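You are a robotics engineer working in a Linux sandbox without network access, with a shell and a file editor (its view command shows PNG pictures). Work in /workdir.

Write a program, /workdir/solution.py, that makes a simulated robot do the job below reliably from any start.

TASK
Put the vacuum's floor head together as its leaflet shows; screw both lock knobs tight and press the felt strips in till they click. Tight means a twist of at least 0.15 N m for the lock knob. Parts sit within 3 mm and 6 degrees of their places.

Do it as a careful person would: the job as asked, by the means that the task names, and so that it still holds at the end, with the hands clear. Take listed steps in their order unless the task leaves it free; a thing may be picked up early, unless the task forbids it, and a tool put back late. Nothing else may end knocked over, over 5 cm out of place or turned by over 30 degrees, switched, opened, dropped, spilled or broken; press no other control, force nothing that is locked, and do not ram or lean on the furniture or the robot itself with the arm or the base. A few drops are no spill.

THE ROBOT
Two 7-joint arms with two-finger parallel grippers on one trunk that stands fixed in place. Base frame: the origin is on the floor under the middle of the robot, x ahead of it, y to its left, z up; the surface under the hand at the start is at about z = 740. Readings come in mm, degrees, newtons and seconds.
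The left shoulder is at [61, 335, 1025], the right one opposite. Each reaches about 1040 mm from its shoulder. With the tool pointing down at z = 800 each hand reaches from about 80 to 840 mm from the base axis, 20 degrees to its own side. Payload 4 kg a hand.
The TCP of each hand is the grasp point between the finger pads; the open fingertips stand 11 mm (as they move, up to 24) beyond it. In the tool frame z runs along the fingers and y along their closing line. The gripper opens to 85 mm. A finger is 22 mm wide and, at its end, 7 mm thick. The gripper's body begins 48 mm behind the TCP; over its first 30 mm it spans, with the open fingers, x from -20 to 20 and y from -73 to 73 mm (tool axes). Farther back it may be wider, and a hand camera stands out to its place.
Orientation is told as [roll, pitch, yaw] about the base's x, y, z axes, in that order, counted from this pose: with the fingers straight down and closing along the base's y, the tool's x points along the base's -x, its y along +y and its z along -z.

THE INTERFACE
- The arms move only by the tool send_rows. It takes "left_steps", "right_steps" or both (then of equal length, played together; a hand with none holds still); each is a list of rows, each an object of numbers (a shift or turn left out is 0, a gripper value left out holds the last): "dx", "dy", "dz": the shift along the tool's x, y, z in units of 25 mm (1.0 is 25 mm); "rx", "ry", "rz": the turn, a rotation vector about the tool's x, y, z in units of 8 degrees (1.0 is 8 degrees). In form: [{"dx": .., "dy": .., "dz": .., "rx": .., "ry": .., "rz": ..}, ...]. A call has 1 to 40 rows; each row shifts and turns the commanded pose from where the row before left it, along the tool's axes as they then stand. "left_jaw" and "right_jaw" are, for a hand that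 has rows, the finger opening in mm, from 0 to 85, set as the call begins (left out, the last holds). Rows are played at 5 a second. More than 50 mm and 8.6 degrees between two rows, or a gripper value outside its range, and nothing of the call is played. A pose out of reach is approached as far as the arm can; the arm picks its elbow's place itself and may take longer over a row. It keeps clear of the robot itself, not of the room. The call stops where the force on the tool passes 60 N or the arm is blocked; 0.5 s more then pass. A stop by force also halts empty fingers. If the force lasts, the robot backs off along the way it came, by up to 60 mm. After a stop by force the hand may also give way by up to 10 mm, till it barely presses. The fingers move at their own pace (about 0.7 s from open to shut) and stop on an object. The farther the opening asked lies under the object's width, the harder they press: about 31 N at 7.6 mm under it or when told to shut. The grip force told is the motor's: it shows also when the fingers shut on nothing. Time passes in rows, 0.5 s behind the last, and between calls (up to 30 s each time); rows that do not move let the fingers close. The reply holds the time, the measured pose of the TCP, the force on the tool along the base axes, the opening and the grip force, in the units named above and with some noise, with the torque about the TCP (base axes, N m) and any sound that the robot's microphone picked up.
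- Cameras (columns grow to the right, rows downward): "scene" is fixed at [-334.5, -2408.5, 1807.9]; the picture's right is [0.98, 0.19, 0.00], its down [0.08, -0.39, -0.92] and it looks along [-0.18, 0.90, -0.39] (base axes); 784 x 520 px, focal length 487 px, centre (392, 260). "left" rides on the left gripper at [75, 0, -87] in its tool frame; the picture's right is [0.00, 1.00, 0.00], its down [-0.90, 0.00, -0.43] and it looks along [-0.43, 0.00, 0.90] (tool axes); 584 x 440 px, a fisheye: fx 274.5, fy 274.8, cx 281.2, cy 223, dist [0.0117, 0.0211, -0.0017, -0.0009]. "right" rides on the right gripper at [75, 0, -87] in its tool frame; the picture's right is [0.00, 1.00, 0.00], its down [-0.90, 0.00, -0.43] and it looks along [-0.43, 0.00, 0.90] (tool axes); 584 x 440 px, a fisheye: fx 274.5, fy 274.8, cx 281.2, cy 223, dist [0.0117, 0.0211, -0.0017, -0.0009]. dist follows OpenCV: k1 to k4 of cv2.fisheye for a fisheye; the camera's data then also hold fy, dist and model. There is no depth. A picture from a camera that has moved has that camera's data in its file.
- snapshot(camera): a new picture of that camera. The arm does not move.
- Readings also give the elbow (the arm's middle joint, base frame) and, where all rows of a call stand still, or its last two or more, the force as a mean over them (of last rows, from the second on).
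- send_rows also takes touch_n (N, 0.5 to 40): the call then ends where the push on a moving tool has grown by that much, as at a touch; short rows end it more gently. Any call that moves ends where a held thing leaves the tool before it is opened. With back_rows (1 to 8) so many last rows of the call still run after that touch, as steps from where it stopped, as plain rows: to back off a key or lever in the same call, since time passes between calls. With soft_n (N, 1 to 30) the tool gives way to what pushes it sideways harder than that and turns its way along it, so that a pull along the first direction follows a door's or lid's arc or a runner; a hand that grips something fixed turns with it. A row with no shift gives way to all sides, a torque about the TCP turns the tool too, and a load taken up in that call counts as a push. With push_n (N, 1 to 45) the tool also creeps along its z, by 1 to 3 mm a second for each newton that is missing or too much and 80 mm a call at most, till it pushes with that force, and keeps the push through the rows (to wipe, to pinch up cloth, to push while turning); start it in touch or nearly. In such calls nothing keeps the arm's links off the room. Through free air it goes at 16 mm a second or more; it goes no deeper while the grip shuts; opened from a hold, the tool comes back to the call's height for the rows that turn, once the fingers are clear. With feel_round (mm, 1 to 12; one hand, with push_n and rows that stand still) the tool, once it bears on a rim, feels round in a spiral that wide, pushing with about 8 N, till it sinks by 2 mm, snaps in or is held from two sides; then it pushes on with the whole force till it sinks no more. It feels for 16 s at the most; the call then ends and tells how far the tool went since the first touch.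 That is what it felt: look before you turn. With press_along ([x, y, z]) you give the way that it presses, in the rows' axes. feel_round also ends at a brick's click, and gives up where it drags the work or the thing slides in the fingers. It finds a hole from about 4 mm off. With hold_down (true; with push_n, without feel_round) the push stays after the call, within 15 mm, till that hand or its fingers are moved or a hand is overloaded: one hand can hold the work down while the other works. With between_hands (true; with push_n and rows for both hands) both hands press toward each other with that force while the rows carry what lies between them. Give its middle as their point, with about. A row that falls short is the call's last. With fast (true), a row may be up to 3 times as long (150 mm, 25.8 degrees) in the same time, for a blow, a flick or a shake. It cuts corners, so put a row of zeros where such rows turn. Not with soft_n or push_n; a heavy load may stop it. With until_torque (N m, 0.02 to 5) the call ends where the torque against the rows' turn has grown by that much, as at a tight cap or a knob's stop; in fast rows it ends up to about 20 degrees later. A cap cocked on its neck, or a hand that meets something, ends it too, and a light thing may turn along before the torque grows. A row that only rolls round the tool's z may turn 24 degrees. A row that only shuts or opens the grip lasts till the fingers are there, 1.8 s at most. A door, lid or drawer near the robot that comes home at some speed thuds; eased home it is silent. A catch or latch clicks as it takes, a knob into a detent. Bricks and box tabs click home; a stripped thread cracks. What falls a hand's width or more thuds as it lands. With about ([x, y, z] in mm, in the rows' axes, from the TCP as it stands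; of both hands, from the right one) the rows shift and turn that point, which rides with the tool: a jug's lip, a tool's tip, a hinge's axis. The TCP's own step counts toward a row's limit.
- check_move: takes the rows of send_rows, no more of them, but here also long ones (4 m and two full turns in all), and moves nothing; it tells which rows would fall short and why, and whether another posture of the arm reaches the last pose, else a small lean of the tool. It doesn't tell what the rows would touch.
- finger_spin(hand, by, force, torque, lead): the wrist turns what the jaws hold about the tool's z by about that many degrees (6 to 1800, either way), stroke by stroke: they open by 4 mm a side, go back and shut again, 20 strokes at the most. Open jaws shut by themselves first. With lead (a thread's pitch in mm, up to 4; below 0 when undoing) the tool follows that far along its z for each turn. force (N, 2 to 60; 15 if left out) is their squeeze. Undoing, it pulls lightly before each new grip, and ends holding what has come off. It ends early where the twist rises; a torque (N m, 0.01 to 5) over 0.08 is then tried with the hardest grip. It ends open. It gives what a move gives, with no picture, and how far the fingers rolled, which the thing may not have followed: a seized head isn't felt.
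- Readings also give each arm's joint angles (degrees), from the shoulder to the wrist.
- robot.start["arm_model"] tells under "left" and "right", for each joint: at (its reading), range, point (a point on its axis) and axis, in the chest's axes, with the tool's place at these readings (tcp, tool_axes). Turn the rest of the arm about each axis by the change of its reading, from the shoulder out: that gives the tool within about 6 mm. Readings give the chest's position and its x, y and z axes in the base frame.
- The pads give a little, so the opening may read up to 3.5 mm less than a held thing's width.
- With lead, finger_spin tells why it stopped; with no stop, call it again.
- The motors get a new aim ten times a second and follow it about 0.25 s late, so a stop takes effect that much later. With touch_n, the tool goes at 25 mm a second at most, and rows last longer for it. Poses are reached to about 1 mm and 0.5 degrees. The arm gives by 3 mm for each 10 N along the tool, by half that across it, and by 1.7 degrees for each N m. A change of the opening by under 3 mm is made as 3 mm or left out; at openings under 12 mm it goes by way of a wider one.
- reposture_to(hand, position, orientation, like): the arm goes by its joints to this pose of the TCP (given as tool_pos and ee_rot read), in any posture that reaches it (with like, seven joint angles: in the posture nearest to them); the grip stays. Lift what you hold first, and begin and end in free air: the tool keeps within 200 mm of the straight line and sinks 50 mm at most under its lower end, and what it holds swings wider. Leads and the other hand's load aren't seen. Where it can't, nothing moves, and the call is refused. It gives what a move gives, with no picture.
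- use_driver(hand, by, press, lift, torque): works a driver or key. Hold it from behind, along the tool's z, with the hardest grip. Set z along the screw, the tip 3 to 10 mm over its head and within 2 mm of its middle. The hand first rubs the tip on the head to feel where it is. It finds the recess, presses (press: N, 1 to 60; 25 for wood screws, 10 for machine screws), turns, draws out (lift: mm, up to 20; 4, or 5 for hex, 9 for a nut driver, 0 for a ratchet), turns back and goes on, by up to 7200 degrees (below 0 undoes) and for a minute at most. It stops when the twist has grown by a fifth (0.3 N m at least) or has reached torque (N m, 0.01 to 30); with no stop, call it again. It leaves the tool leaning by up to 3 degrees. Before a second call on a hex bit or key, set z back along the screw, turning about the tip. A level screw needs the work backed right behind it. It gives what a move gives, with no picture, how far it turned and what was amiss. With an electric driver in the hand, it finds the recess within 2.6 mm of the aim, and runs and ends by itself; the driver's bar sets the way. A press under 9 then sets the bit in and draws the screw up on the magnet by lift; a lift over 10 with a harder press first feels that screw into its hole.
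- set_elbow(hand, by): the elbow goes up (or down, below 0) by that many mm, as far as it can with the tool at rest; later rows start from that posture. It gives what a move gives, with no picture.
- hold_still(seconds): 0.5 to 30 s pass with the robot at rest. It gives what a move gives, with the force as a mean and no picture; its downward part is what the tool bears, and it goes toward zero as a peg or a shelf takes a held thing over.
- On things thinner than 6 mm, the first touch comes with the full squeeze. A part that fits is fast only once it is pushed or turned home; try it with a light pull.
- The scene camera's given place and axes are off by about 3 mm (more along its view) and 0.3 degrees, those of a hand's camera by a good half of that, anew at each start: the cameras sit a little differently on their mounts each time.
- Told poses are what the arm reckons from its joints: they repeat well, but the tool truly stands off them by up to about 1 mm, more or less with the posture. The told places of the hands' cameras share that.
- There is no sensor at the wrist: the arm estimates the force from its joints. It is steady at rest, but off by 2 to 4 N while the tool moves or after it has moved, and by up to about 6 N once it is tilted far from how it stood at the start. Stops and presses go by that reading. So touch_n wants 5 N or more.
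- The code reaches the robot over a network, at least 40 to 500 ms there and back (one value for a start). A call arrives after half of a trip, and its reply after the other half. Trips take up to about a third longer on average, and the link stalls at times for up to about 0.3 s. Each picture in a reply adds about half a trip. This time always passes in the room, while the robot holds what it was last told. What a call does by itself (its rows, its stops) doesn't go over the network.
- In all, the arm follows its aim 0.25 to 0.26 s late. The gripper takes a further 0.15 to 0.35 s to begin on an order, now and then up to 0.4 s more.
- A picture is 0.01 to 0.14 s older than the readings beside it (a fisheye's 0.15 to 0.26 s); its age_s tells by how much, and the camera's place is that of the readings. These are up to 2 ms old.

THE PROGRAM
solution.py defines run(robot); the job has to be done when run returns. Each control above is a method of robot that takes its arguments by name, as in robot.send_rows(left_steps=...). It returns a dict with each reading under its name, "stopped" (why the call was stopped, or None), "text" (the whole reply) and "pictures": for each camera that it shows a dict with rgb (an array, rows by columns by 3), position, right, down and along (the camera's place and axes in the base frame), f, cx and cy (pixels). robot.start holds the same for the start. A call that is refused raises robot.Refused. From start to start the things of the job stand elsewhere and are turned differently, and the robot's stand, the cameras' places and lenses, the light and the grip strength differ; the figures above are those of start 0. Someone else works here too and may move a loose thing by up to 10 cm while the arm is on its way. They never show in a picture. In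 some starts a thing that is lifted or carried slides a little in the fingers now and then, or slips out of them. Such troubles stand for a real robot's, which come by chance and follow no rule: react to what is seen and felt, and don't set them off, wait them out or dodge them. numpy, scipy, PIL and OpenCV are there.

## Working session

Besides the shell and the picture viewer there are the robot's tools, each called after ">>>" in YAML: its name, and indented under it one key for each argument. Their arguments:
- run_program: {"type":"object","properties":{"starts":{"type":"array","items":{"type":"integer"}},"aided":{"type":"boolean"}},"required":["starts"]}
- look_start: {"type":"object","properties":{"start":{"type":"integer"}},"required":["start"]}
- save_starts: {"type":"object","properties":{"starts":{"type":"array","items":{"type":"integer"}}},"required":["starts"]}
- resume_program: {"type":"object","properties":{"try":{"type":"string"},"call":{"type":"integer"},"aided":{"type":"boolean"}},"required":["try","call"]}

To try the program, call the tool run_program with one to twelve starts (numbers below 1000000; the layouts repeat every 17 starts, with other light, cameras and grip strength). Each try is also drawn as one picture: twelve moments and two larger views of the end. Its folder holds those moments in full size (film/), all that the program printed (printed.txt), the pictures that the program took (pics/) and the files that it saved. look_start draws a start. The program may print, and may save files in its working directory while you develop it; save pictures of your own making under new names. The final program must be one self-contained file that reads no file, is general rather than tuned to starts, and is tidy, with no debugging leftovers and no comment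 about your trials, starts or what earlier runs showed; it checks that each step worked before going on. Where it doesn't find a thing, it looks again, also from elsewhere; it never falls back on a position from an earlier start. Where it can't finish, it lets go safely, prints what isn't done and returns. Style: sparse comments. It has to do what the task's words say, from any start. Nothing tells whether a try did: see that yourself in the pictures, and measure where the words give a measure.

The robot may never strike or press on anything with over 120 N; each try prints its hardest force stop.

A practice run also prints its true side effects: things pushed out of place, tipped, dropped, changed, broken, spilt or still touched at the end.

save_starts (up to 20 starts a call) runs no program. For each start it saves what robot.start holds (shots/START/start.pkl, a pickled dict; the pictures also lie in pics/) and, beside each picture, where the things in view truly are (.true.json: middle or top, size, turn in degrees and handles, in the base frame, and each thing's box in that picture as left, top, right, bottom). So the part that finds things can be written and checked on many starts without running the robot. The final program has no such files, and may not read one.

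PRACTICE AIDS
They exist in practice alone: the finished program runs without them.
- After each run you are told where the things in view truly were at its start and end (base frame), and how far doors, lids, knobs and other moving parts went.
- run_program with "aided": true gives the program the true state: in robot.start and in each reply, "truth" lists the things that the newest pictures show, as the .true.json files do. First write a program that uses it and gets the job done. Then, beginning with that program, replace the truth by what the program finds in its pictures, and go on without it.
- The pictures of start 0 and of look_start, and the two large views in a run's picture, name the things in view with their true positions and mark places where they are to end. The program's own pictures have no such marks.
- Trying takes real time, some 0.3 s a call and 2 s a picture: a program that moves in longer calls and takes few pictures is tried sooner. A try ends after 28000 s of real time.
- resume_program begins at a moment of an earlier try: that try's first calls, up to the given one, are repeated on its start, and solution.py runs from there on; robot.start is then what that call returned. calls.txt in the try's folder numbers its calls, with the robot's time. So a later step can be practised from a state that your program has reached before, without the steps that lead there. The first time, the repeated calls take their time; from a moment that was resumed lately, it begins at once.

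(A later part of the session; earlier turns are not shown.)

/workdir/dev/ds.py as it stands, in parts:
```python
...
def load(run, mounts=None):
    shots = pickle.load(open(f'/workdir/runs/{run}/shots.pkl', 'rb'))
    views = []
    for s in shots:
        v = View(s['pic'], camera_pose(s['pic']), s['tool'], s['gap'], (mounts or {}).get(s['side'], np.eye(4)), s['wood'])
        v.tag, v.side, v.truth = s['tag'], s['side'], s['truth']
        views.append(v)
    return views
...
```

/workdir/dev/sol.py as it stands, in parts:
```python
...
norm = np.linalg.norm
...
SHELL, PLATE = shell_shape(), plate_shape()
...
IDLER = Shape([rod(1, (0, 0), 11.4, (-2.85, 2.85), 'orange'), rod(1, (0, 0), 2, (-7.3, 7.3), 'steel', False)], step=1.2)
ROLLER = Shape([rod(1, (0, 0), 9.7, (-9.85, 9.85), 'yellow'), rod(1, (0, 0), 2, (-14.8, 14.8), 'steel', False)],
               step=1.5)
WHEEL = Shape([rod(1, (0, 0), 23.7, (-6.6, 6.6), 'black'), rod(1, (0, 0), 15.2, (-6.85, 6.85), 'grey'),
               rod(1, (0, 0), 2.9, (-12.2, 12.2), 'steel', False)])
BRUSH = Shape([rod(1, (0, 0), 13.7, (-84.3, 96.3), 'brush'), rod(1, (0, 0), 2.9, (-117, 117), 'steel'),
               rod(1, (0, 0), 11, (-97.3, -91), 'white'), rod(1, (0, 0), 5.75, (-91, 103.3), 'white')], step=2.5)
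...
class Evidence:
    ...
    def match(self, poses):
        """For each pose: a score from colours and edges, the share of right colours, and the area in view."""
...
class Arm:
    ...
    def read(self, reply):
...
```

```bash
cd /workdir/runs; grep -v candidate 013_start35/log.txt | sed -n '5,24p' | cut -c1-220; echo; grep -v candidate 013_start40/log.txt | sed -n '5,40p' | cut -c1-220| sed 's/stopped in row.*//'
```

```text
#78 t172 ==== GO suction throat real 264
#84 t215 refined suction throat @[ 789.8 -277.1  745.5] y94.6 err[-0.29  0.39  0.15] dyaw -0.4 tilt 16/16 true[795, -277, 762] (0.89 0.75 14772.17)
#87 t225 searched suction throat @[ 789.8 -277.3  745.5] y94.7 err[-0.25  0.28  0.17] dyaw -0.3 tilt 16/16 true[795, -277, 762] (0.94 0.74 24188.77)
#87 t225 plan suction throat False right 37.80 61.80 3.55 0.00 [10.    0.   40.12  0.   -0.    0.  ] [ 572.88 -310.16  748.95]
#90 t235 before grip suction throat @[ 790.2 -276.9  745.1] y94.6 err[ 0.09  0.6  -0.24] dyaw -0.4 tilt 16/16 true[795, -277, 762] 0.96 0.74 [0.61 0.24]
#96 t244 at grip [-0.21  0.28  0.02 -0.07  0.06 -0.17] None
#97 t246 gripped 42.80 35.00 [ 0.7 -0.1  1.6] [-0.22  0.39  0.31 -0.07 -0.04 -0.16]
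#97 t246 TROUBLE the suction throat was not gripped well
#99 t251 ==== GO suction throat real 323
#105 t262 refined suction throat @[ 789.8 -276.9  745.4] y94.5 err[-0.27  0.57  0.08] dyaw -0.5 tilt 17/16 true[795, -277, 762] (0.90 0.75 14722.24)
#108 t271 searched suction throat @[ 789.8 -277.   745.5] y94.7 err[-0.24  0.51  0.16] dyaw -0.3 tilt 17/16 true[795, -277, 762] (0.94 0.72 23897.81)
#108 t271 plan suction throat False right 37.80 61.80 3.40 0.00 [10.    0.   40.12  0.   -0.    0.  ] [ 572.88 -310.16  748.95]
#111 t282 before grip suction throat @[ 790.1 -276.4  745.1] y94.5 err[ 0.08  1.05 -0.2 ] dyaw -0.5 tilt 17/16 true[795, -277, 762] 0.95 0.74 [0.72 0.23]
#117 t290 at grip [ 0.1  -0.11  0.09  0.26 -0.01  0.22] None
#118 t292 gripped 42.50 34.70 [ 0.4 -0.8  1.3] [ 0.1  -0.2   0.4   0.26 -0.11  0.23]
#118 t292 TROUBLE the suction throat was not gripped well
#120 t297 ==== GO suction throat real 360
#126 t308 refined suction throat @[ 789.1 -276.9  745.1] y94.5 err[-0.82  0.62 -0.23] dyaw -0.5 tilt 17/17 true[795, -277, 762] (0.90 0.75 14495.91)
#131 t319 searched suction throat @[ 789.4 -277.   745.4] y94.7 err[-0.65  0.54  0.09] dyaw -0.3 tilt 17/17 true[795, -277, 762] (0.94 0.72 24330.33)
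#131 t319 plan suction throat False right 37.80 61.80 3.52 0.00 [10.    0.   40.12  0.   -0.    0.  ] [ 572.88 -310.16  748.95]

#78 t177 ==== GO suction throat real 313
#84 t220 refined suction throat @[ 640.7 -333.4  745.8] y112.0 err[-0.85  0.93 -0.81] dyaw 0.0 tilt 20/20 true[647, -332, 763] (0.88 0.76 15372.83)
#87 t230 searched suction throat @[ 640.8 -333.4  746. ] y112.0 err[-0.73  0.83 -0.67] dyaw 0.0 tilt 20/20 true[647, -332, 763] (0.92 0.76 24141.39)
#87 t230 plan suction throat False right 37.80 61.80 9.83 0.00 [  10.      0.     40.12   -0.     -0.   -180.  ] [ 462.8  -358.45  749.19]
#90 t246 before grip suction throat @[ 640.4 -333.5  746.1] y112.0 err[-1.09  0.82 -0.54] dyaw 0.0 tilt 20/20 true[647, -332, 763] 0.86 0.78 [0.39 0.24]
#96 t254 at grip [ 0.1   0.18  0.27 -0.09  0.06  0.15] None
#97 t257 gripped 40.40 34.00 [-1.3  0.7  0.8] [-0.2  -0.22  1.25  0.21  0.21 -0.18]
#97 t257 TROUBLE the suction throat was not gripped well
#99 t261 ==== GO suction throat real 373
#105 t273 refined suction throat @[ 639.4 -333.3  745.9] y111.0 err[-0.86  0.98 -0.86] dyaw 0.0 tilt 21/21 true[646, -332, 763] (0.89 0.76 15345.54)
#108 t280 searched suction throat @[ 639.7 -333.7  746.4] y111.2 err[-0.58  0.71 -0.35] dyaw 0.2 tilt 21/21 true[646, -332, 763] (0.92 0.72 24216.22)
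#108 t280 plan suction throat False right 37.80 61.80 10.82 0.00 [  10.      0.     40.12   -0.     -0.   -180.  ] [ 462.8  -358.45  749.19]
#111 t296 before grip suction throat @[ 639.5 -333.4  746.4] y111.3 err[-0.76  0.99 -0.34] dyaw 0.3 tilt 21/21 true[646, -332, 763] 0.84 0.75 [0.34 0.16]
#117 t305 at grip [0.46 0.98 0.74 0.24 0.26 0.09] None
#118 t307 gripped 40.40 34.30 [ 0.9  1.1 -0.9] [0.31 0.86 0.97 0.24 0.16 0.11]
#118 t307 TROUBLE the suction throat was not gripped well
#120 t311 ==== GO suction throat real 411
#126 t323 refined suction throat @[ 638.4 -334.2  746.3] y110.3 err[-0.62  1.03 -0.56] dyaw 0.3 tilt 22/21 true[645, -333, 763] (0.89 0.77 15577.62)
#129 t330 searched suction throat @[ 638.5 -334.3  746.6] y110.3 err[-0.47  0.92 -0.24] dyaw 0.3 tilt 22/21 true[645, -333, 763] (0.92 0.77 24531.55)
#129 t330 plan suction throat False right 37.80 61.80 11.67 0.00 [  10.      0.     40.12   -0.     -0.   -180.  ] [ 462.8  -358.45  749.19]
#132 t346 before grip suction throat @[ 638.2 -334.2  746.8] y110.4 err[-0.76  1.06 -0.08] dyaw 0.4 tilt 22/21 true[645, -333, 763] 0.81 0.73 [0.36 0.34]
#138 t354 at grip [ 0.15  0.88 -0.21  0.11  0.01  0.19] None
#139 t357 gripped 39.10 38.60 [ 0.   0.3 -1.7] [ 0.26  0.49  0.79 -0.19 -0.29  0.25]
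#144 t369 set down 3.29 
#146 t373 ==== GO suction throat real 467
#152 t385 refined suction throat @[ 462.3 -358.   750.3] y-0.2 err[-0.65  1.01  1.68] dyaw -0.2 tilt 0/0 true[463, -359, 766] (0.65 0.80 13305.61)
#152 t385 plan suction throat True right 37.80 61.80 0.13 0.00 [  10.      0.     40.12   -0.     -0.   -180.  ] [481.59  11.51 755.19]
#155 t391 before grip suction throat @[ 462.6 -358.1  749.9] y-0.1 err[-0.29  0.83  1.26] dyaw -0.1 tilt 0/0 true[463, -359, 766] 0.80 0.79 [0.58 0.18]
#161 t400 at grip [-0.47 -0.07 -0.05  0.32 -0.23  0.11] None
#162 t402 gripped 37.90 30.80 [-1.6 -0.2 -0.4] [-0.57 -0.07 -0.05  0.22 -0.13  0.11]
#166 t411 in hand suction throat @[479.2  11.6 795.1] y0.1 err[0.2  1.61 0.49] dyaw 0.1 tilt 0/0 true[479, 10, 812] [ 0.97  0.16  0.08  0.09 -0.24 -0.12] 0.74
#166 t411 shell [ 0.19  0.19  0.45 -0.03  0.04  0.05] 0.76 @[448.8  11.8 751.6] y-0.1 err[-0.2   1.73  0.61] dyaw -0.1 tilt 0/0 true[490, 10, 778]
#169 t415 at entry [-0.37  0.19  0.18  0.01 -0.43  0.2 ] None
#170 t419 down (0 0) -0.01 [ 0.  -0.4  0.4] [-0.57 -0.31 -0.01  0.01  0.07  0.2 ] 
#175 t427 shell [-0.   -0.31 -0.02 -0.05  0.01  0.03] 0.76 @[448.8  11.5 751.6] y-0.0 err[-0.2   1.46  0.58] dyaw -0.0 tilt 0/0 true[490, 10, 778]
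#175 t427 seated suction throat @[481.   11.8 755.5] y-0.4 err[-0.81  1.89  0.88] dyaw -0.4 tilt 1/0 true[482, 10, 772] [-0.81  0.38 -0.1  -0.13  0.69 -0.33] 0.82
```

```bash
cd /workdir/runs; grep -v candidate 013_start48/log.txt | grep -n "GO\|TROUBLE\|down\|seated\| stop" | cut -c1-170 | sed 's/stopped in row.*//' | head -60; grep -v candidate 013_start48/log.txt | awk '/GO rear wheel/{c++} c==2' | cut -c1-200 | sed 's/stopped in row.*//' | head -50
```

```text
5:#78 t168 ==== GO suction throat real 308
14:#102 t241 down (0 0) 0.08 [-0.4  1.9  1.9] [-0.37 -0.11  0.08  0.1  -0.13  0.  ] 
16:#107 t249 seated suction throat @[532.2 110.8 756.3] y-0.2 err[ 0.07 -0.24  1.66] dyaw -0.2 tilt 0/0 true[532, 111, 772] [-0.47  0.5   0.27  0.07 -0.34 -0.09] 0.83
17:#107 t249 ==== GO brush motor real 370
24:#132 t313 set down 0.62 
25:#134 t317 ==== GO brush motor real 424
34:#159 t365 down (0 0) 2.60 [0.6 0.8 0.8] [ 0.54 -0.34  2.6   0.02  0.16  0.04] 
38:#166 t374 down (0 0) 2.24 [-1.8 -1.8 -0.3] [ 1.15  0.08  2.25 -0.13 -0.    0.33] 
42:#173 t383 down (1.30 0) 5.53 [-1.9  1.8  1.5] [-1.29 -0.37  5.52  0.05 -0.14 -0.19] 
46:#180 t393 down (-1.30 0) -0.54 [-1.5 -0.5  1.4] [ 1.57 -0.04 -0.52  0.05  0.09  0.06] 
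48:#185 t401 seated brush motor @[524.5  48.1 768.5] y-0.8 err[ 0.4  -0.73  0.49] dyaw 0.2 tilt 0/0 true[524, 41, 778] [ 0.04 -0.2   0.1   0.34 -0.   -0.65] 0.66
49:#185 t401 ==== GO idler gear real 507
58:#210 t446 down (0 0) -0.09 [-1.1  1.1  2.1] [ 0.66 -0.17 -0.09  0.17  0.   -0.07] 
60:#215 t454 seated idler gear @[506.4  16.9 778.5] y0.0 err[ 0.38 -0.14  0.53] dyaw 0.0 tilt 0/15 true[506, 17, 778] [ 0.4   0.19  0.1   0.02 -0.    0.05] 0.64
61:#215 t454 ==== GO bearing block real 556
71:#242 t521 down (0 0) -0.16 [-0.7  0.6  0.7] [ 0.52  0.59 -0.16  0.09 -0.1   0.15] 
73:#247 t529 seated bearing block @[481.8   0.8 755.9] y-0.2 err[ 0.89 -0.11  1.4 ] dyaw -0.2 tilt 0/0 true[481, 1, 772] [ 0.24  0.13  0.15 -0.38  0.31 -0.12] 0.66
74:#247 t529 ==== GO bearing block real 628
83:#274 t580 down (0 0) -0.42 [ 2.3  1.7 -1.2] [ 0.29 -0.41 -0.43  0.15  0.04 -0.05] 
85:#279 t588 seated bearing block @[482.1 220.8 755.9] y0.0 err[0.08 0.47 1.39] dyaw 0.0 tilt 1/0 true[482, 220, 772] [ 0.61  0.22  0.07  0.95 -0.13 -0.09] 0.78
86:#279 t588 ==== GO brush roll real 681
96:#307 t655 down (0 0) -0.05 [-0.4  1.3  1.8] [-0.22 -0.12 -0.05  0.3  -0.16 -0.11] 
98:#312 t664 seated brush roll @[482.2 111.3 778.6] y-0.1 err[ 0.17 -0.71  0.55] dyaw -0.1 tilt 0/15 true[482, 112, 778] [ 0.58  0.95  0.02  0.19 -0.    0.01] 0.66
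99:#312 t664 ==== GO rear wheel real 755
108:#336 t704 down (0 0) 5.10 [-1.1  1.7  1. ] [-0.34 -0.31  5.1   0.12  0.3   0.31] 
112:#343 t714 down (0 0) 0.20 [0.5 1.  0.7] [ 2.35  3.72  0.22 -0.22 -0.3   0.39] 
114:#348 t722 seated rear wheel @[588.4  77.7 786.9] y-0.4 err[ 0.42 -0.27  0.89] dyaw -1.4 tilt 0/15 true[588, 78, 786] [-0.28  0.19  0.26 -0.36  0.01 -1.14] 0.71
115:#348 t722 ==== GO rear wheel real 819
123:#372 t765 at entry [-1.88 -2.13 19.3  -0.19 -0.5  -1.05] 
124:#372 t765 down (0 0) 28.30 [ 0.1  0.3 -0.9] [-1.94 -2.1  28.3  -0.19 -0.5  -1.05] 
127:#376 t771 at entry [-3.92 -2.65 18.98  0.58 -0.5  -0.67] 
128:#376 t771 down (0 0) 28.03 [ 0.9 -1.  -2.5] [-3.98 -2.75 27.98  0.58 -0.5  -0.67] 
131:#380 t776 at entry [-4.01 -3.13 19.16  0.21 -0.4  -0.09] 
132:#380 t776 down (1.30 0) 28.19 [-0.4 -0.1  3.1] [-5.36 -3.16 28.15  0.21 -0.4  -0.09] 
135:#384 t782 at entry [-8.29 -3.98 19.12  0.17 -1.1   0.1 ] 
136:#384 t782 down (-1.30 0) 28.28 [ 0.4  1.5 -1.1] [-7.15 -4.   28.15  0.17 -1.1   0.1 ] 
139:#388 t787 at entry [-6.1  -4.64 19.01  0.41 -1.1   0.19] 
140:#388 t787 down (2.60 0) 28.15 [ 0.3 -1.4  0.9] [-8.86 -4.73 27.96  0.41 -1.1   0.19] 
143:#392 t792 at entry [-13.35  -4.7   18.19   0.98  -2.3    0.13] 
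144:#392 t792 down (-2.60 0) 27.78 [ 2.2 -0.3 -0.2] [-11.09  -4.85  27.29   0.98  -2.3    0.13] 
147:#396 t798 at entry [-15.43  -4.1   16.41   1.13  -2.91   0.47] 
148:#396 t798 down (0 1.30) 26.23 [1.1 0.9 0.8] [-15.86  -5.59  25.37   1.13  -2.91   0.47] 
151:#401 t804 at entry [-3.84 -1.39 11.69  0.56 -0.9   0.23] 
152:#401 t804 down (0 -1.30) 20.75 [ 1.4 -0.8  0.4] [-3.97 -0.18 20.7   0.56 -0.9   0.23] 
153:#402 t806 TROUBLE the rear wheel does not go into its seat
154:#408 t817 set down 1.52 
155:#410 t821 ==== GO rear wheel real 948
163:#432 t859 at entry [-2.35  1.04 11.66  0.18 -0.5   0.21] 
164:#432 t859 down (0 0) 20.70 [ 1.5  0.3 -0.3] [-2.5   1.01 20.66  0.18 -0.5   0.21] 
167:#438 t865 at entry [-1.69  1.2   4.8  -0.08  0.8   0.04] 
168:#438 t865 down (0 0) 13.79 [ 1.6  1.  -2.1] [-1.64  1.22 13.8  -0.08  0.8   0.04] 
171:#443 t871 at entry [ 0.78  0.08  2.62 -0.44  0.4   0.02] 
172:#443 t871 down (1.30 0) 11.63 [ 1.6  0.4 -0.2] [-0.54  0.16 11.62 -0.44  0.4   0.02] 
176:#450 t881 down (-1.30 0) -3.37 [ 0.1  1.2 -0.1] [-2.03  2.04 -3.42 -0.39 -0.4   0.3 ] None
178:#455 t890 seated rear wheel @[586.9 151.4 787.8] y0.2 err[28.88 77.41  1.84] dyaw -7.8 tilt 0/15 true[558, 74, 786] [ 0.87  0.38 -0.01 -0.23 -0.    0.93] 0.21
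179:#455 t890 TROUBLE the rear wheel does not sit in its place
180:#457 t894 ==== GO rear wheel real 1041
183:#466 t911 TROUBLE the rear wheel is no longer where it was
184:#468 t918 ==== GO rear wheel real 1063
#348 t722 ==== GO rear wheel real 819
#357 t742 refined rear wheel @[462.4 -84.7 776.2] y-0.0 err[0.35 0.29 0.23] dyaw -0.0 tilt 0/15 true[462, -85, 776] (0.62 0.71 5713.65)
#357 t742 plan rear wheel True left 13.80 37.80 0.08 0.00 [   0.      0.     32.73   -0.     -0.   -180.  ] [587.69 153.54 786.63]
#360 t746 before grip rear wheel @[461.9 -85.  776.5] y0.4 err[-0.11  0.04  0.48] dyaw 0.4 tilt 0/15 true[462, -85, 776] 0.75 0.71 [0.58 0.38]
#366 t754 at grip [ 0.19 -0.05 -0.21  0.06  0.    0.04] None
#367 t756 gripped 14.00 29.90 [ 1.5  1.  -0.1] [ 0.09 -0.15 -0.01 -0.44  0.1   0.04]
#371 t763 in hand rear wheel @[590.  151.9 819.7] y0.5 err[ 0.01 -0.13  0.7 ] dyaw 0.5 tilt 1/16 true[590, 152, 819] [-0.63  0.15 -0.11 -0.01  0.   -0.03] 0.58
#371 t763 shell [-0.36 -0.47 -0.05 -0.   -0.    0.62] 0.78 @[497.8 113.9 751.8] y1.4 err[ 0.83 -0.14  0.79] dyaw 0.4 tilt 0/0 true[538, 115, 778]
#372 t765 at entry [-1.88 -2.13 19.3  -0.19 -0.5  -1.05] 
#372 t765 down (0 0) 28.30 [ 0.1  0.3 -0.9] [-1.94 -2.1  28.3  -0.19 -0.5  -1.05] 
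#375 t769 in hand rear wheel @[590.8 151.1 814.9] y0.3 err[ 0.82 -0.9   0.95] dyaw 0.3 tilt 1/16 true[590, 152, 814] [-0.06  0.35 -0.12  0.03 -0.    0.01] 0.72
#375 t769 shell [ 0.29 -0.07  0.02 -0.02  0.01  0.  ] 0.75 @[498.1 113.8 751.8] y1.4 err[ 0.13 -0.19  0.8 ] dyaw 0.4 tilt 0/0 true[539, 115, 778]
#376 t771 at entry [-3.92 -2.65 18.98  0.58 -0.5  -0.67] 
#376 t771 down (0 0) 28.03 [ 0.9 -1.  -2.5] [-3.98 -2.75 27.98  0.58 -0.5  -0.67] 
#379 t774 in hand rear wheel @[593.  150.7 814.7] y0.8 err[-0.04 -0.34  0.66] dyaw -0.2 tilt 1/14 true[593, 151, 814] [-0.55 -0.17 -0.12 -0.03  0.   -0.03] 0.64
#379 t774 shell [ 0.35 -0.23 -0.02 -0.02  0.01 -0.04] 0.77 @[498.5 113.6 751.8] y1.3 err[ 0.49 -0.43  0.75] dyaw 0.3 tilt 0/0 true[539, 115, 778]
#380 t776 at entry [-4.01 -3.13 19.16  0.21 -0.4  -0.09] 
#380 t776 down (1.30 0) 28.19 [-0.4 -0.1  3.1] [-5.36 -3.16 28.15  0.21 -0.4  -0.09] 
#383 t780 in hand rear wheel @[595.3 149.  814.6] y1.4 err[ 0.3  -1.02  0.63] dyaw 0.4 tilt 0/13 true[595, 150, 814] [-0.62  0.   -0.09  0.03 -0.   -0.12] 0.65
#383 t780 shell [ 0.25 -0.21 -0.07 -0.01  0.02 -0.08] 0.80 @[498.8 113.4 751.7] y1.3 err[ 0.75 -0.68  0.66] dyaw 0.3 tilt 0/0 true[539, 115, 778]
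#384 t782 at entry [-8.29 -3.98 19.12  0.17 -1.1   0.1 ] 
#384 t782 down (-1.30 0) 28.28 [ 0.4  1.5 -1.1] [-7.15 -4.   28.15  0.17 -1.1   0.1 ] 
#387 t785 in hand rear wheel @[597.  148.8 814.8] y1.6 err[-0.03 -0.18  0.8 ] dyaw 0.6 tilt 1/13 true[597, 149, 814] [ 0.09  0.06 -0.09  0.07 -0.   -0.18] 0.74
#387 t785 shell [-0.24 -0.02  0.15 -0.02  0.01 -0.01] 0.76 @[498.5 113.4 751.8] y1.3 err[ 0.51 -0.71  0.78] dyaw 0.3 tilt 0/0 true[539, 115, 778]
#388 t787 at entry [-6.1  -4.64 19.01  0.41 -1.1   0.19] 
#388 t787 down (2.60 0) 28.15 [ 0.3 -1.4  0.9] [-8.86 -4.73 27.96  0.41 -1.1   0.19] 
#391 t791 in hand rear wheel @[601.2 147.8 813.8] y1.5 err[ 0.15 -0.23 -0.21] dyaw 0.5 tilt 2/13 true[601, 148, 814] [ 0.01 -0.06 -0.1  -0.07  0.   -0.  ] 0.69
#391 t791 shell [ 1.75 -0.51 -0.61  0.05 -0.03  0.15] 0.75 @[500.3 112.9 751.1] y1.4 err[ 2.26 -1.1   0.16] dyaw 0.4 tilt 0/0 true[539, 115, 778]
#392 t792 at entry [-13.35  -4.7   18.19   0.98  -2.3    0.13] 
#392 t792 down (-2.60 0) 27.78 [ 2.2 -0.3 -0.2] [-11.09  -4.85  27.29   0.98  -2.3    0.13] 
#395 t796 in hand rear wheel @[605.  147.8 812.6] y1.7 err[-0.03 -0.24  0.56] dyaw 0.6 tilt 3/14 true[605, 148, 812] [-0.04 -0.35 -0.07  0.04 -0.   -0.1 ] 0.78
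#395 t796 shell [-1.52  0.46  0.45 -0.    0.01 -0.15] 0.72 @[498.7 113.3 751.7] y1.3 err[-0.27 -0.78  0.66] dyaw 0.3 tilt 0/0 true[540, 115, 778]
#396 t798 at entry [-15.43  -4.1   16.41   1.13  -2.91   0.47] 
#396 t798 down (0 1.30) 26.23 [1.1 0.9 0.8] [-15.86  -5.59  25.37   1.13  -2.91   0.47] 
#399 t801 in hand rear wheel @[612.  147.5 808.4] y1.9 err[ 0.99 -0.45  0.44] dyaw -0.2 tilt 4/15 true[611, 148, 808] [ 0.75  0.03 -0.1  -0.03  0.    0.01] 0.56
#399 t801 shell [-0.14  0.14  0.02 -0.03 -0.03 -0.05] 0.71 @[498.6 113.5 751.7] y1.2 err[0.58 0.33 0.68] dyaw 0.2 tilt 0/0 true[539, 114, 778]
#401 t804 at entry [-3.84 -1.39 11.69  0.56 -0.9   0.23] 
#401 t804 down (0 -1.30) 20.75 [ 1.4 -0.8  0.4] [-3.97 -0.18 20.7   0.56 -0.9   0.23] 
#402 t806 TROUBLE the rear wheel does not go into its seat
#408 t817 set down 1.52 
```

```bash
cd /workdir/runs; grep -v candidate 013_start48/log.txt | sed -n '99,114p' | cut -c1-200 | sed 's/stopped in row.*/STOP/'; grep -n "" 013_start48/calls.txt | sed -n '333,346p' | cut -c1-260; grep -v candidate 013_start40/log.txt | grep "GO\|TROUBLE\|down\|seated\| stop\|spin\|pressed" | cut -c1-150 | sed 's/stopped in row.*//' | sed -n '8,70p'
```

```text
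#312 t664 ==== GO rear wheel real 755
#318 t676 refined rear wheel @[ 461.8 -149.8  776.4] y0.2 err[-0.17  0.23  0.44] dyaw 0.2 tilt 0/15 true[462, -150, 776] (0.64 0.70 6215.17)
#318 t676 plan rear wheel True right 13.80 37.80 0.11 0.00 [   0.      0.     32.73   -0.     -0.   -180.  ] [589.5   72.08 786.83]
#321 t680 before grip rear wheel @[ 461.7 -149.9  776.6] y-0.0 err[-0.26  0.12  0.61] dyaw -0.0 tilt 0/15 true[462, -150, 776] 0.80 0.86 [0.22 0.18]
#327 t688 at grip [-0.57  0.19  0.66  0.2   0.2  -0.07] None
#328 t691 gripped 14.00 26.40 [1.7 0.6 0.2] [-0.58  0.2   0.65  0.1  -0.4  -0.08]
#332 t698 in hand rear wheel @[591.6  71.  820.3] y-0.0 err[-0.42  0.02  0.3 ] dyaw -0.0 tilt 0/15 true[592, 71, 820] [-1.22  0.24 -0.05  0.08 -0.   -0.07] 0.53
#332 t698 shell [-0.22  0.79  0.01 -0.02  0.    0.  ] 0.68 @[499.4 111.1 752. ] y-0.1 err[ 0.38 -0.    1.04] dyaw -0.1 tilt 0/0 true[540, 111, 778]
#335 t702 at entry [-0.93 -0.59  0.7   0.12  0.2   0.31] None
#336 t704 down (0 0) 5.10 [-1.1  1.7  1. ] [-0.34 -0.31  5.1   0.12  0.3   0.31] STOP
#339 t707 in hand rear wheel @[590.5  73.  799.7] y0.2 err[-0.55  0.02  0.66] dyaw 0.2 tilt 0/15 true[591, 73, 799] [-0.01  0.13 -0.06  0.03 -0.   -0.04] 0.58
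#339 t707 shell [-0.15  0.05 -0.36 -0.06  0.01  0.05] 0.67 @[499.2 111.1 751.7] y-0.1 err[0.23 0.11 0.68] dyaw -0.1 tilt 0/0 true[540, 111, 778]
#342 t710 at entry [ 3.72  4.38 -2.68 -0.41 -0.3  -0.11] None
#343 t714 down (0 0) 0.20 [0.5 1.  0.7] [ 2.35  3.72  0.22 -0.22 -0.3   0.39] STOP
#348 t722 shell [-1.03  3.17  0.11 -0.   -0.01  0.85] 0.53 @[498.2 114.3 751.8] y0.8 err[ 1.2  -0.11  0.83] dyaw -0.2 tilt 0/0 true[538, 115, 778]
#348 t722 seated rear wheel @[588.4  77.7 786.9] y-0.4 err[ 0.42 -0.27  0.89] dyaw -1.4 tilt 0/15 true[588, 78, 786] [-0.28  0.19  0.26 -0.36  0.01 -1.14] 0.71
333:333 699.8 s send_rows
334:334 700.7 s send_rows
335:335 701.6 s send_rows
336:336 704.2 s send_rows
337:337 705.5 s send_rows
338:338 707.2 s hold_still
339:339 707.5 s snapshot
340:340 708.6 s send_rows
341:341 709.5 s send_rows
342:342 710.5 s send_rows
343:343 713.7 s send_rows
344:344 716.0 s send_rows
345:345 718.2 s send_rows
346:346 719.9 s send_rows
#170 t419 down (0 0) -0.01 [ 0.  -0.4  0.4] [-0.57 -0.31 -0.01  0.01  0.07  0.2 ] 
#175 t427 seated suction throat @[481.   11.8 755.5] y-0.4 err[-0.81  1.89  0.88] dyaw -0.4 tilt 1/0 true[482, 10, 772] [-0.81  0.38 -0.1  -0.13  0.69
#175 t427 ==== GO brush motor real 510
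#199 t474 down (0 0) -0.94 [ 0.3 -0.1 -0.6] [ 0.02 -0.37 -0.94 -0.02 -0.09 -0.08] 
#204 t482 seated brush motor @[473.  -50.5 767.7] y-0.4 err[-1.04  0.72 -0.28] dyaw -0.4 tilt 0/0 true[474, -59, 778] [-0.37 -0.1  -0.04  0.03  0.26 -
#204 t482 ==== GO idler gear real 558
#230 t545 down (0 0) -0.00 [-1.   1.1  4.1] [ 0.31 -0.06 -0.   -0.31 -0.2   0.1 ] 
#235 t553 seated idler gear @[455.6 -82.2 778. ] y-0.2 err[ 0.55  0.79 -0.01] dyaw -0.2 tilt 0/15 true[455, -83, 778] [ 0.23  0.23  0.08 -0.05  0.   -
#235 t553 ==== GO bearing block real 618
#262 t612 down (0 0) -0.03 [-0.6 -0.9  1.9] [-0.35 -0.28 -0.03  0.02 -0.04 -0.04] 
#267 t621 seated bearing block @[430.  -98.2 755.7] y0.0 err[-0.09  0.98  1.15] dyaw 0.0 tilt 1/0 true[430, -99, 772] [-0.29 -0.02  0.14 -0.58 -0.34  
#267 t621 ==== GO bearing block real 676
#291 t668 down (0 0) -0.29 [-0.6 -0.2 -0.3] [-0.26 -0.57 -0.3  -0.02  0.14 -0.17] 
#296 t676 seated bearing block @[430.3 121.7 755.4] y-0.1 err[0.27 1.82 0.86] dyaw -0.1 tilt 0/0 true[430, 120, 772] [-0.26  0.24  0.   -0.24 -0.11  0
#296 t676 ==== GO brush roll real 724
#320 t727 down (0 0) -0.14 [-1.1  0.3 -0.1] [-0.11 -0.12 -0.14  0.    0.04  0.13] 
#325 t734 seated brush roll @[429.9  11.3 778.1] y0.1 err[-0.12  1.31  0.12] dyaw 0.1 tilt 0/15 true[430, 10, 778] [-0.47 -0.41  0.16  0.07  0.    0.2
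#325 t734 ==== GO rear wheel real 779
#349 t780 down (0 0) -0.32 [-0.7 -0.9 -0.1] [-0.38 -0.09 -0.32 -0.1  -0.3  -0.3 ] 
#354 t788 seated rear wheel @[537.7 -25.3 786.2] y-0.3 err[-0.28  1.7   0.21] dyaw -0.3 tilt 0/15 true[538, -27, 786] [-0.39  0.4   0.14  0.36 -0.   -
#354 t788 ==== GO rear wheel real 833
#378 t833 down (0 0) -0.28 [0.4 0.4 0.9] [-1.02 -0.35 -0.28 -0.1  -0.1   0.01] 
#383 t842 seated rear wheel @[537.6  50.5 786.5] y-0.9 err[-1.35  1.46  0.45] dyaw -0.9 tilt 0/15 true[539, 49, 786] [-0.73  0.37  0.11  0.16 -0.   -0
#383 t842 ==== GO front roller real 877
#409 t899 down (0 0) 0.22 [-2.7  3.   1.5] [-0.4   0.12  0.22  0.08 -0.    0.27] 
#414 t907 seated front roller @[399.6 -57.8 787.9] y0.1 err[ 0.64  1.2  -0.12] dyaw 0.1 tilt 0/15 true[399, -59, 788] [0.86 0.3  0.02 0.06 0.   0.09] 
#414 t907 ==== GO front roller real 929
#439 t952 down (0 0) -0.21 [-1.5  2.3  1.4] [-0.13  0.17 -0.21  0.13  0.    0.07] 
#444 t961 seated front roller @[398.4  81.8 788.2] y0.0 err[-0.61  1.76  0.23] dyaw 0.0 tilt 0/15 true[399, 80, 788] [ 0.14 -0.06  0.25  0.    0.    0
#444 t961 ==== GO sole plate real 971
#471 t1013 down (0 0) 0.64 [-2.5 -0.1  3.4] [-0.66 -0.    0.64 -0.11 -0.17  0.08] 
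#476 t1021 seated sole plate @[448.6  11.8 791.8] y0.1 err[-0.42  0.82  0.79] dyaw 0.1 tilt 0/0 true[476, 11, 797] [ 0.01 -0.05  0.06  0.08 -0.    0.0
#476 t1021 ==== GO lock knob real 1029
#500 t1065 down (0 0) 6.53 [-2.6  2.8  4.3] [-0.35 -0.11  6.53 -0.18  0.09 -0.13] 
#501 t1128    reply finger_spin ['fingers rolled: 870.0', 'strokes: 6']
#501 t1128 spin 870.00  [498.  -87.8 825.9]
#502 t1187    reply finger_spin ['fingers rolled: 720.0', 'strokes: 5']
#502 t1187 spin 720.00  [497.2 -88.3 824.8]
#503 t1252    reply finger_spin ['fingers rolled: 579.0', 'strokes: 6', 'stopped: the twist at the wrist rose to the torque asked for']
#503 t1252    stop  the twist at the wrist rose to the torque asked for
#503 t1252 spin 579.00 the twist at the wrist rose to the torque asked for [497.9 -88.1 823.7]
#508 t1260 seated lock knob @[497.1 -87.1 794.6] y0.2 err[-0.88  1.84 -0.51] dyaw 17.2 tilt 0/0 true[498, -89, 801] [-0.55  0.31 -0.12  0.14  0.39  0.
#508 t1260 ==== GO lock knob real 1430
#532 t1307 down (0 0) 6.17 [-1.8  0.9  2.6] [ 0.29 -0.03  6.18  0.03 -0.46  0.04] 
#533 t1372    reply finger_spin ['fingers rolled: 890.0', 'strokes: 6']
#533 t1372 spin 890.00  [496.4 112.6 825.5]
#534 t1444    reply finger_spin ['fingers rolled: 900.0', 'strokes: 6']
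#534 t1444 spin 900.00  [495.6 112.2 823.2]
#535 t1495    reply finger_spin ['fingers rolled: 373.0', 'strokes: 5', 'stopped: the twist at the wrist rose to the torque asked for']
#535 t1495    stop  the twist at the wrist rose to the torque asked for
#535 t1495 spin 373.00 the twist at the wrist rose to the torque asked for [495.6 112.8 822.3]
#540 t1502 seated lock knob @[495.3 113.5 794.7] y0.3 err[-0.71  1.39 -0.38] dyaw 10.3 tilt 1/0 true[496, 112, 801] [-0.21  0.98 -0.18  0.56  0.18  0.
#540 t1502 ==== GO felt strip real 1752
#565 t1555 down (0 0) 0.97 [-0.5 -0.5  0.8] [ 0.17 -0.61  0.97 -0.05  0.15 -0.17] 
#575 t1573 pressed 0.42 -1.38 [-6.1 -5.3 27.8] True
#579 t1578 seated felt strip @[465.5 -44.7 795.5] y-0.3 err[-0.52  2.43  0.19] dyaw -0.3 tilt 1/0 true[466, -47, 800] [ 0.01  0.8   0.26 -1.31  0.03 -
#579 t1578 ==== GO felt strip real 1837
#588 t1598 TROUBLE no grip reaches the felt strip
#590 t1606 ==== GO felt strip real 1860
#599 t1628 TROUBLE no grip reaches the felt strip
#601 t1636 ==== GO felt strip real 1884
#610 t1658 TROUBLE no grip reaches the felt strip
#612 t1665 ==== GO felt strip real 1908
```

View /workdir/runs/013_start34/film.png

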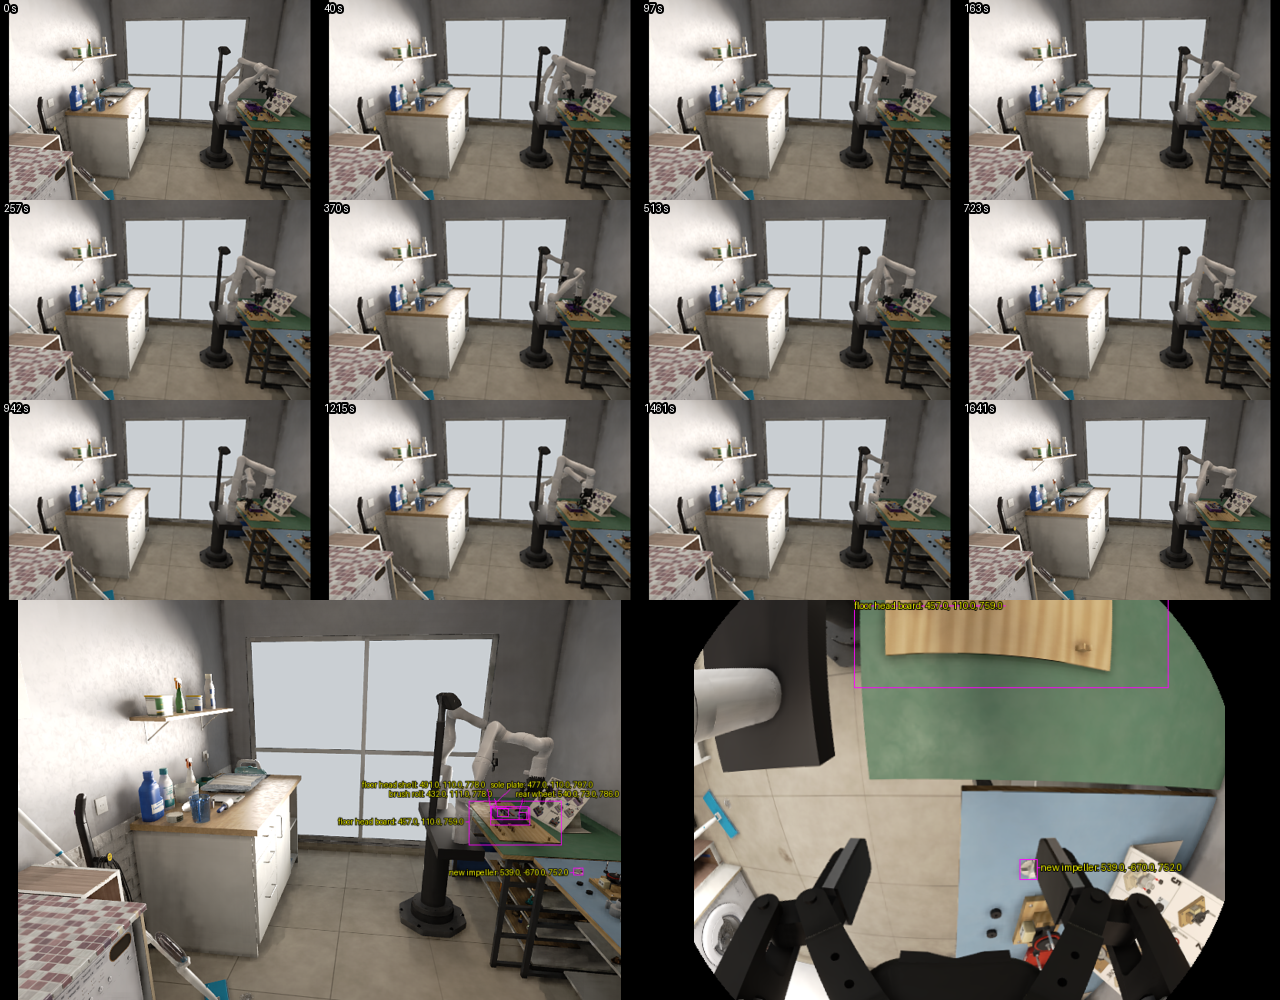

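```bash
cd /workdir/dev; cat > t_bias.py <<'EOF'
from ds import *
import re
def truth_mid(t): return np.array(t['centre'],float)
OFF={SHELL:(41,0,27),PLATE:(27,0,6),ROLLER:(0,0,0),WHEEL:(0,0,0),IDLER:(0,0,0),BRUSH:(0,0,0)}
res={}
for run in sys.argv[1:]:
    shots={s['call']:s for s in pickle.load(open(f'/workdir/runs/{run}/shots.pkl','rb'))}
    lines=open(f'/workdir/runs/{run}/log.txt').read().split('\n')
    sh={}
    for l in lines:
        m=re.match(r'#(\d+) t\d+ (shell|calibrated) .*err\[([^\]]*)\]',l)
        if m: sh[int(m[1])]=np.array(m[3].split(),float)
    mean=np.median(np.array(list(sh.values())),0); print(run,'shell err',mean)
    for l in lines:
        m=re.match(r'#(\d+) t\d+ (in hand|before grip|refined|seated) ([a-z ]+) @.*err\[([^\]]*)\]',l)
        if m and int(m[1]) in shots:
            e=np.array(m[4].split(),float); s=shots[int(m[1])]
            if norm(e)<5: res.setdefault((m[2],m[3]),[]).append(np.r_[(e-mean*(1,1,0))@s['tool'][:3,:3]])
for k in sorted(res): 
    a=np.array(res[k]); print(k,len(a),a.mean(0),a.std(0))
for tag in ('in hand','before grip','refined','seated'):
    a=np.vstack([v for k,v in res.items() if k[0]==tag]); print(tag,len(a),a.mean(0),a.std(0))
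EOF
python3 t_bias.py 013_start34 013_start40 013_start48
```

```text
013_start34 shell err [ 0.12 -0.85  0.62]
013_start40 shell err [-0.49  1.4   0.49]
013_start48 shell err [0.59 0.28 0.83]
('before grip', 'bearing block') 6 [-0.09 -0.03 -1.02] [0.3  0.2  0.25]
('before grip', 'brush motor') 5 [-0.29  0.06  0.38] [0.54 0.39 0.48]
('before grip', 'brush roll') 3 [-0.4  -0.79 -0.07] [0.24 0.22 0.38]
('before grip', 'felt strip') 4 [-0.2  -0.05  0.56] [0.45 0.41 0.35]
('before grip', 'front roller') 4 [0.1  0.04 0.41] [1.08 0.08 0.42]
('before grip', 'idler gear') 3 [-0.6  -0.07 -0.15] [0.28 0.15 0.28]
('before grip', 'lock knob') 5 [-0.17  0.07 -0.48] [0.18 0.31 0.26]
('before grip', 'rear wheel') 7 [-0.37  0.03 -0.38] [0.5  0.37 0.35]
('before grip', 'sole plate') 2 [-0.26  0.03 -1.13] [0.17 0.3  0.35]
('before grip', 'suction throat') 6 [-0.25 -0.21 -0.24] [0.23 0.41 0.71]
('in hand', 'bearing block') 6 [-0.09 -0.08 -0.43] [0.51 0.47 0.4 ]
('in hand', 'brush motor') 8 [-1.11 -0.24  0.32] [0.42 0.39 0.27]
('in hand', 'brush roll') 3 [-0.6  -0.26 -0.05] [0.07 0.16 0.38]
('in hand', 'felt strip') 3 [-0.49 -0.07  0.27] [0.12 0.1  0.37]
('in hand', 'front roller') 4 [-0.41 -0.05  0.68] [0.49 0.23 0.67]
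('in hand', 'idler gear') 3 [-0.18  0.09  0.2 ] [0.45 0.52 0.29]
('in hand', 'lock knob') 4 [-0.03 -0.31 -0.04] [0.42 0.45 0.17]
('in hand', 'rear wheel') 24 [-0.2   0.46 -0.69] [0.58 0.37 0.43]
('in hand', 'sole plate') 2 [ 0.03 -0.1  -0.91] [0.48 0.47 0.33]
('in hand', 'suction throat') 3 [ 0.22 -0.06 -0.3 ] [0.34 0.23 0.14]
('refined', 'bearing block') 6 [-0.05 -0.05 -1.07] [0.21 0.17 0.3 ]
('refined', 'brush motor') 5 [ 0.11 -0.02  0.12] [0.45 0.35 0.56]
('refined', 'brush roll') 3 [-0.48  0.57 -0.13] [0.25 0.17 0.3 ]
('refined', 'felt strip') 12 [-0.37  0.32  0.65] [0.44 0.3  0.24]
('refined', 'front roller') 4 [0.53 0.13 0.49] [0.76 0.27 0.39]
('refined', 'idler gear') 3 [-0.33  0.44 -0.12] [0.38 0.27 0.25]
('refined', 'lock knob') 5 [-0.09  0.04 -0.6 ] [0.2  0.22 0.26]
('refined', 'rear wheel') 7 [-0.26  0.13 -0.19] [0.44 0.28 0.35]
('refined', 'sole plate') 2 [ 0.07  0.01 -1.1 ] [0.06 0.42 0.17]
('refined', 'suction throat') 6 [-0.16  0.05 -0.17] [0.29 0.29 1.  ]
('seated', 'bearing block') 6 [-0.01  0.3  -1.16] [0.34 0.32 0.19]
('seated', 'brush motor') 3 [-0.49 -0.26 -0.11] [0.51 0.21 0.32]
('seated', 'brush roll') 3 [-0.4   0.07 -0.24] [0.41 0.35 0.22]
('seated', 'felt strip') 3 [ 0.83  0.01 -0.13] [0.24 0.05 0.09]
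('seated', 'front roller') 4 [-0.24  0.06 -0.17] [1.02 0.35 0.17]
('seated', 'idler gear') 3 [-0.72 -0.06 -0.16] [0.37 0.42 0.26]
('seated', 'lock knob') 4 [0.07 0.01 0.19] [0.4  0.29 0.26]
('seated', 'rear wheel') 5 [-0.31 -0.05 -0.62] [0.35 0.32 0.27]
('seated', 'sole plate') 2 [ 0.57 -0.19 -0.97] [0.   0.12 0.18]
('seated', 'suction throat') 3 [ 0.02 -0.48 -1.27] [0.37 0.04 0.32]
in hand 60 [-0.32  0.1  -0.26] [0.6  0.48 0.62]
before grip 45 [-0.24 -0.07 -0.22] [0.5  0.38 0.66]
refined 53 [-0.14  0.16 -0.08] [0.48 0.33 0.73]
seated 36 [-0.1  -0.02 -0.49] [0.63 0.36 0.54]
```

```bash
cd /workdir/runs; ls 013_start34 | grep -v state_; cat 013_start34/printed.txt; cd ../dev; cat > t_knob.py <<'EOF'
import pickle,sys,re
for run in sys.argv[1:]:
    shots={s['call']:s for s in pickle.load(open(f'/workdir/runs/{run}/shots.pkl','rb'))}
    a=None; rolled=0
    for l in open(f'/workdir/runs/{run}/log.txt'):
        m=re.match(r'#(\d+) t\d+ (in hand|seated) lock knob @\[([^\]]*)\]',l)
        s=re.match(r'#\d+ t\d+ spin (\S+)',l)
        if s: rolled+=float(s[1])
        if m:
            p=[float(x) for x in m[3].split()]
            ts=[t for t in shots[int(m[1])]['truth'] if t['name']=='lock knob']
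            if not ts: continue
            t=min(ts,key=lambda t:abs(t['centre'][1]-p[1]))
            if m[2]=='in hand': a=t['yaw']; rolled=0
            else: print(run,'rolled',rolled,'true past 6 turns',(a-t['yaw']+90)%180-90, t['centre'])
EOF
python3 t_knob.py 013_start34 013_start40; grep -h "spin\|knob" ../runs/011_start7/log.txt ../runs/012_start7/log.txt | cut -c1-190 | tail -30
```

```text
calls.txt
film
film.png
log.txt
pics
printed.txt
shots.pkl
solution.py
013_start34 rolled 2153.0 true past 6 turns 15.0 [499.0, 10.0, 801.0]
013_start34 rolled 2162.0 true past 6 turns 16.0 [497.0, 210.0, 801.0]
013_start40 rolled 2169.0 true past 6 turns 17.0 [498.0, -89.0, 801.0]
013_start40 rolled 2163.0 true past 6 turns 9.0 [496.0, 112.0, 801.0]
#38 t1408    reply finger_spin ['fingers rolled: 2.0', 'strokes: 2', 'stopped: the twist at the wrist rose to the torque asked for']
#38 t1408 spin ([598.7 161.3 824.3] [-0.3  0.  -0.4] [ 0.08 -0.16  0.07] 38.40 0.00) the twist at the wrist rose to the torque asked for ['stopped', 'text', 't', 'chest position', 'chest axe
#39 t1408 knob lock knob @[598.7 161.1 795.8] y-0.4 err[0.7  0.12 0.7 ] dyaw -31.4 tilt 0/0 true[598, 161, 801]
#40 t1419    reply finger_spin ['fingers rolled: 1.0', 'strokes: 2', 'stopped: the twist at the wrist rose to the torque asked for']
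#40 t1419 spin ([598.7 161.4 824.4] [-0.4 -0.9  0.4] [ 0.22 -0.1  -0.01] 38.40 0.00) the twist at the wrist rose to the torque asked for ['stopped', 'text', 't', 'chest position', 'chest axe
#41 t1419 knob lock knob @[598.7 161.1 795.8] y-0.4 err[0.7  0.12 0.7 ] dyaw -29.4 tilt 0/0 true[598, 161, 801]
#66 t1431    reply finger_spin ['fingers rolled: 2.0', 'strokes: 2', 'stopped: the twist at the wrist rose to the torque asked for']
#66 t1431 spin 0.15 ([597.9 162.  824.6] [0.7 0.2 0.1] [0.04 0.13 0.02] 38.40 0.00)
#67 t1431 knob lock knob @[598.7 161.1 795.8] y-0.4 err[ 1.7  -0.88  0.7 ] dyaw -36.4 tilt 0/0 true[597, 162, 801] [([576.0, 61.0, 797.0], -91.0)]
#68 t1442    reply finger_spin ['fingers rolled: 2.0', 'strokes: 2', 'stopped: the twist at the wrist rose to the torque asked for']
#68 t1442 spin 0.22 ([597.8 162.1 824.7] [-0.1  1.1 -0.3] [0.02 0.05 0.02] 38.40 0.10)
#69 t1442 knob lock knob @[598.7 161.1 795.8] y-0.4 err[ 1.7  -0.88  0.7 ] dyaw -33.4 tilt 0/0 true[597, 162, 801] [([576.0, 61.0, 797.0], -91.0)]
#70 t1454    reply finger_spin ['fingers rolled: 2.0', 'strokes: 2', 'stopped: the twist at the wrist rose to the torque asked for']
#70 t1454 spin 0.30 ([597.9 162.2 824.8] [ 0.5  0.5 -1.1] [0.1  0.07 0.04] 38.40 0.20)
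#71 t1454 knob lock knob @[598.7 161.1 795.8] y-0.4 err[ 1.7  -0.88  0.7 ] dyaw -25.4 tilt 0/0 true[597, 162, 801] [([576.0, 61.0, 797.0], -91.0)]
#72 t1466    reply finger_spin ['fingers rolled: 1.0', 'strokes: 2', 'stopped: the twist at the wrist rose to the torque asked for']
#72 t1466 spin 0.40 ([598.1 162.5 824.7] [-0.4  0.5  0.1] [-0.01  0.04  0.12] 38.40 0.10)
#73 t1466 knob lock knob @[598.7 161.1 795.8] y-0.4 err[ 1.7  -0.88  0.7 ] dyaw -17.4 tilt 0/0 true[597, 162, 801] [([576.0, 61.0, 797.0], -91.0)]
#74 t1509    reply finger_spin ['fingers rolled: 98.0', 'strokes: 6', 'stopped: the twist at the wrist rose to the torque asked for']
#74 t1509 spin 0.50 ([596.8 161.5 826.3] [ 0.5 -0.3  0.4] [0.07 0.02 0.1 ] 38.70 0.00)
#75 t1509 knob lock knob @[598.7 161.1 795.8] y-0.4 err[0.7  1.12 0.7 ] dyaw -13.4 tilt 0/0 true[598, 160, 801] [([576.0, 60.0, 797.0], -91.0)]
#76 t1530    reply finger_spin ['fingers rolled: 180.0', 'strokes: 3']
#76 t1530 spin 0.65 ([598.  160.  826.4] [ 0.5  0.2 -0.4] [-0.04  0.05  0.06] 38.70 0.00)
#77 t1530 knob lock knob @[598.7 161.1 795.8] y-0.4 err[0.7  1.12 0.7 ] dyaw -11.4 tilt 0/0 true[598, 160, 801] [([576.0, 60.0, 797.0], -91.0)]
#78 t1550    reply finger_spin ['fingers rolled: 180.0', 'strokes: 3']
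#78 t1550 spin 0.80 ([598.4 159.2 827.9] [ 0.2  1.2 -0.5] [-0.2   0.01  0.12] 38.70 0.10)
#79 t1550 knob lock knob @[598.7 161.1 795.8] y-0.4 err[0.7  1.12 0.7 ] dyaw -10.4 tilt 0/0 true[598, 160, 801] [([576.0, 60.0, 797.0], -91.0)]
#80 t1569    reply finger_spin ['fingers rolled: 180.0', 'strokes: 3']
#80 t1569 spin 1.00 ([599.5 160.  827.9] [1.  0.9 0.1] [-0.08  0.07  0.07] 39.20 0.00)
#81 t1569 knob lock knob @[598.7 161.1 795.8] y-0.4 err[-3.3   1.12  0.7 ] dyaw 5.6 tilt 0/0 true[602, 160, 801] [([555.0, 69.0, 797.0], -106.0)]
```

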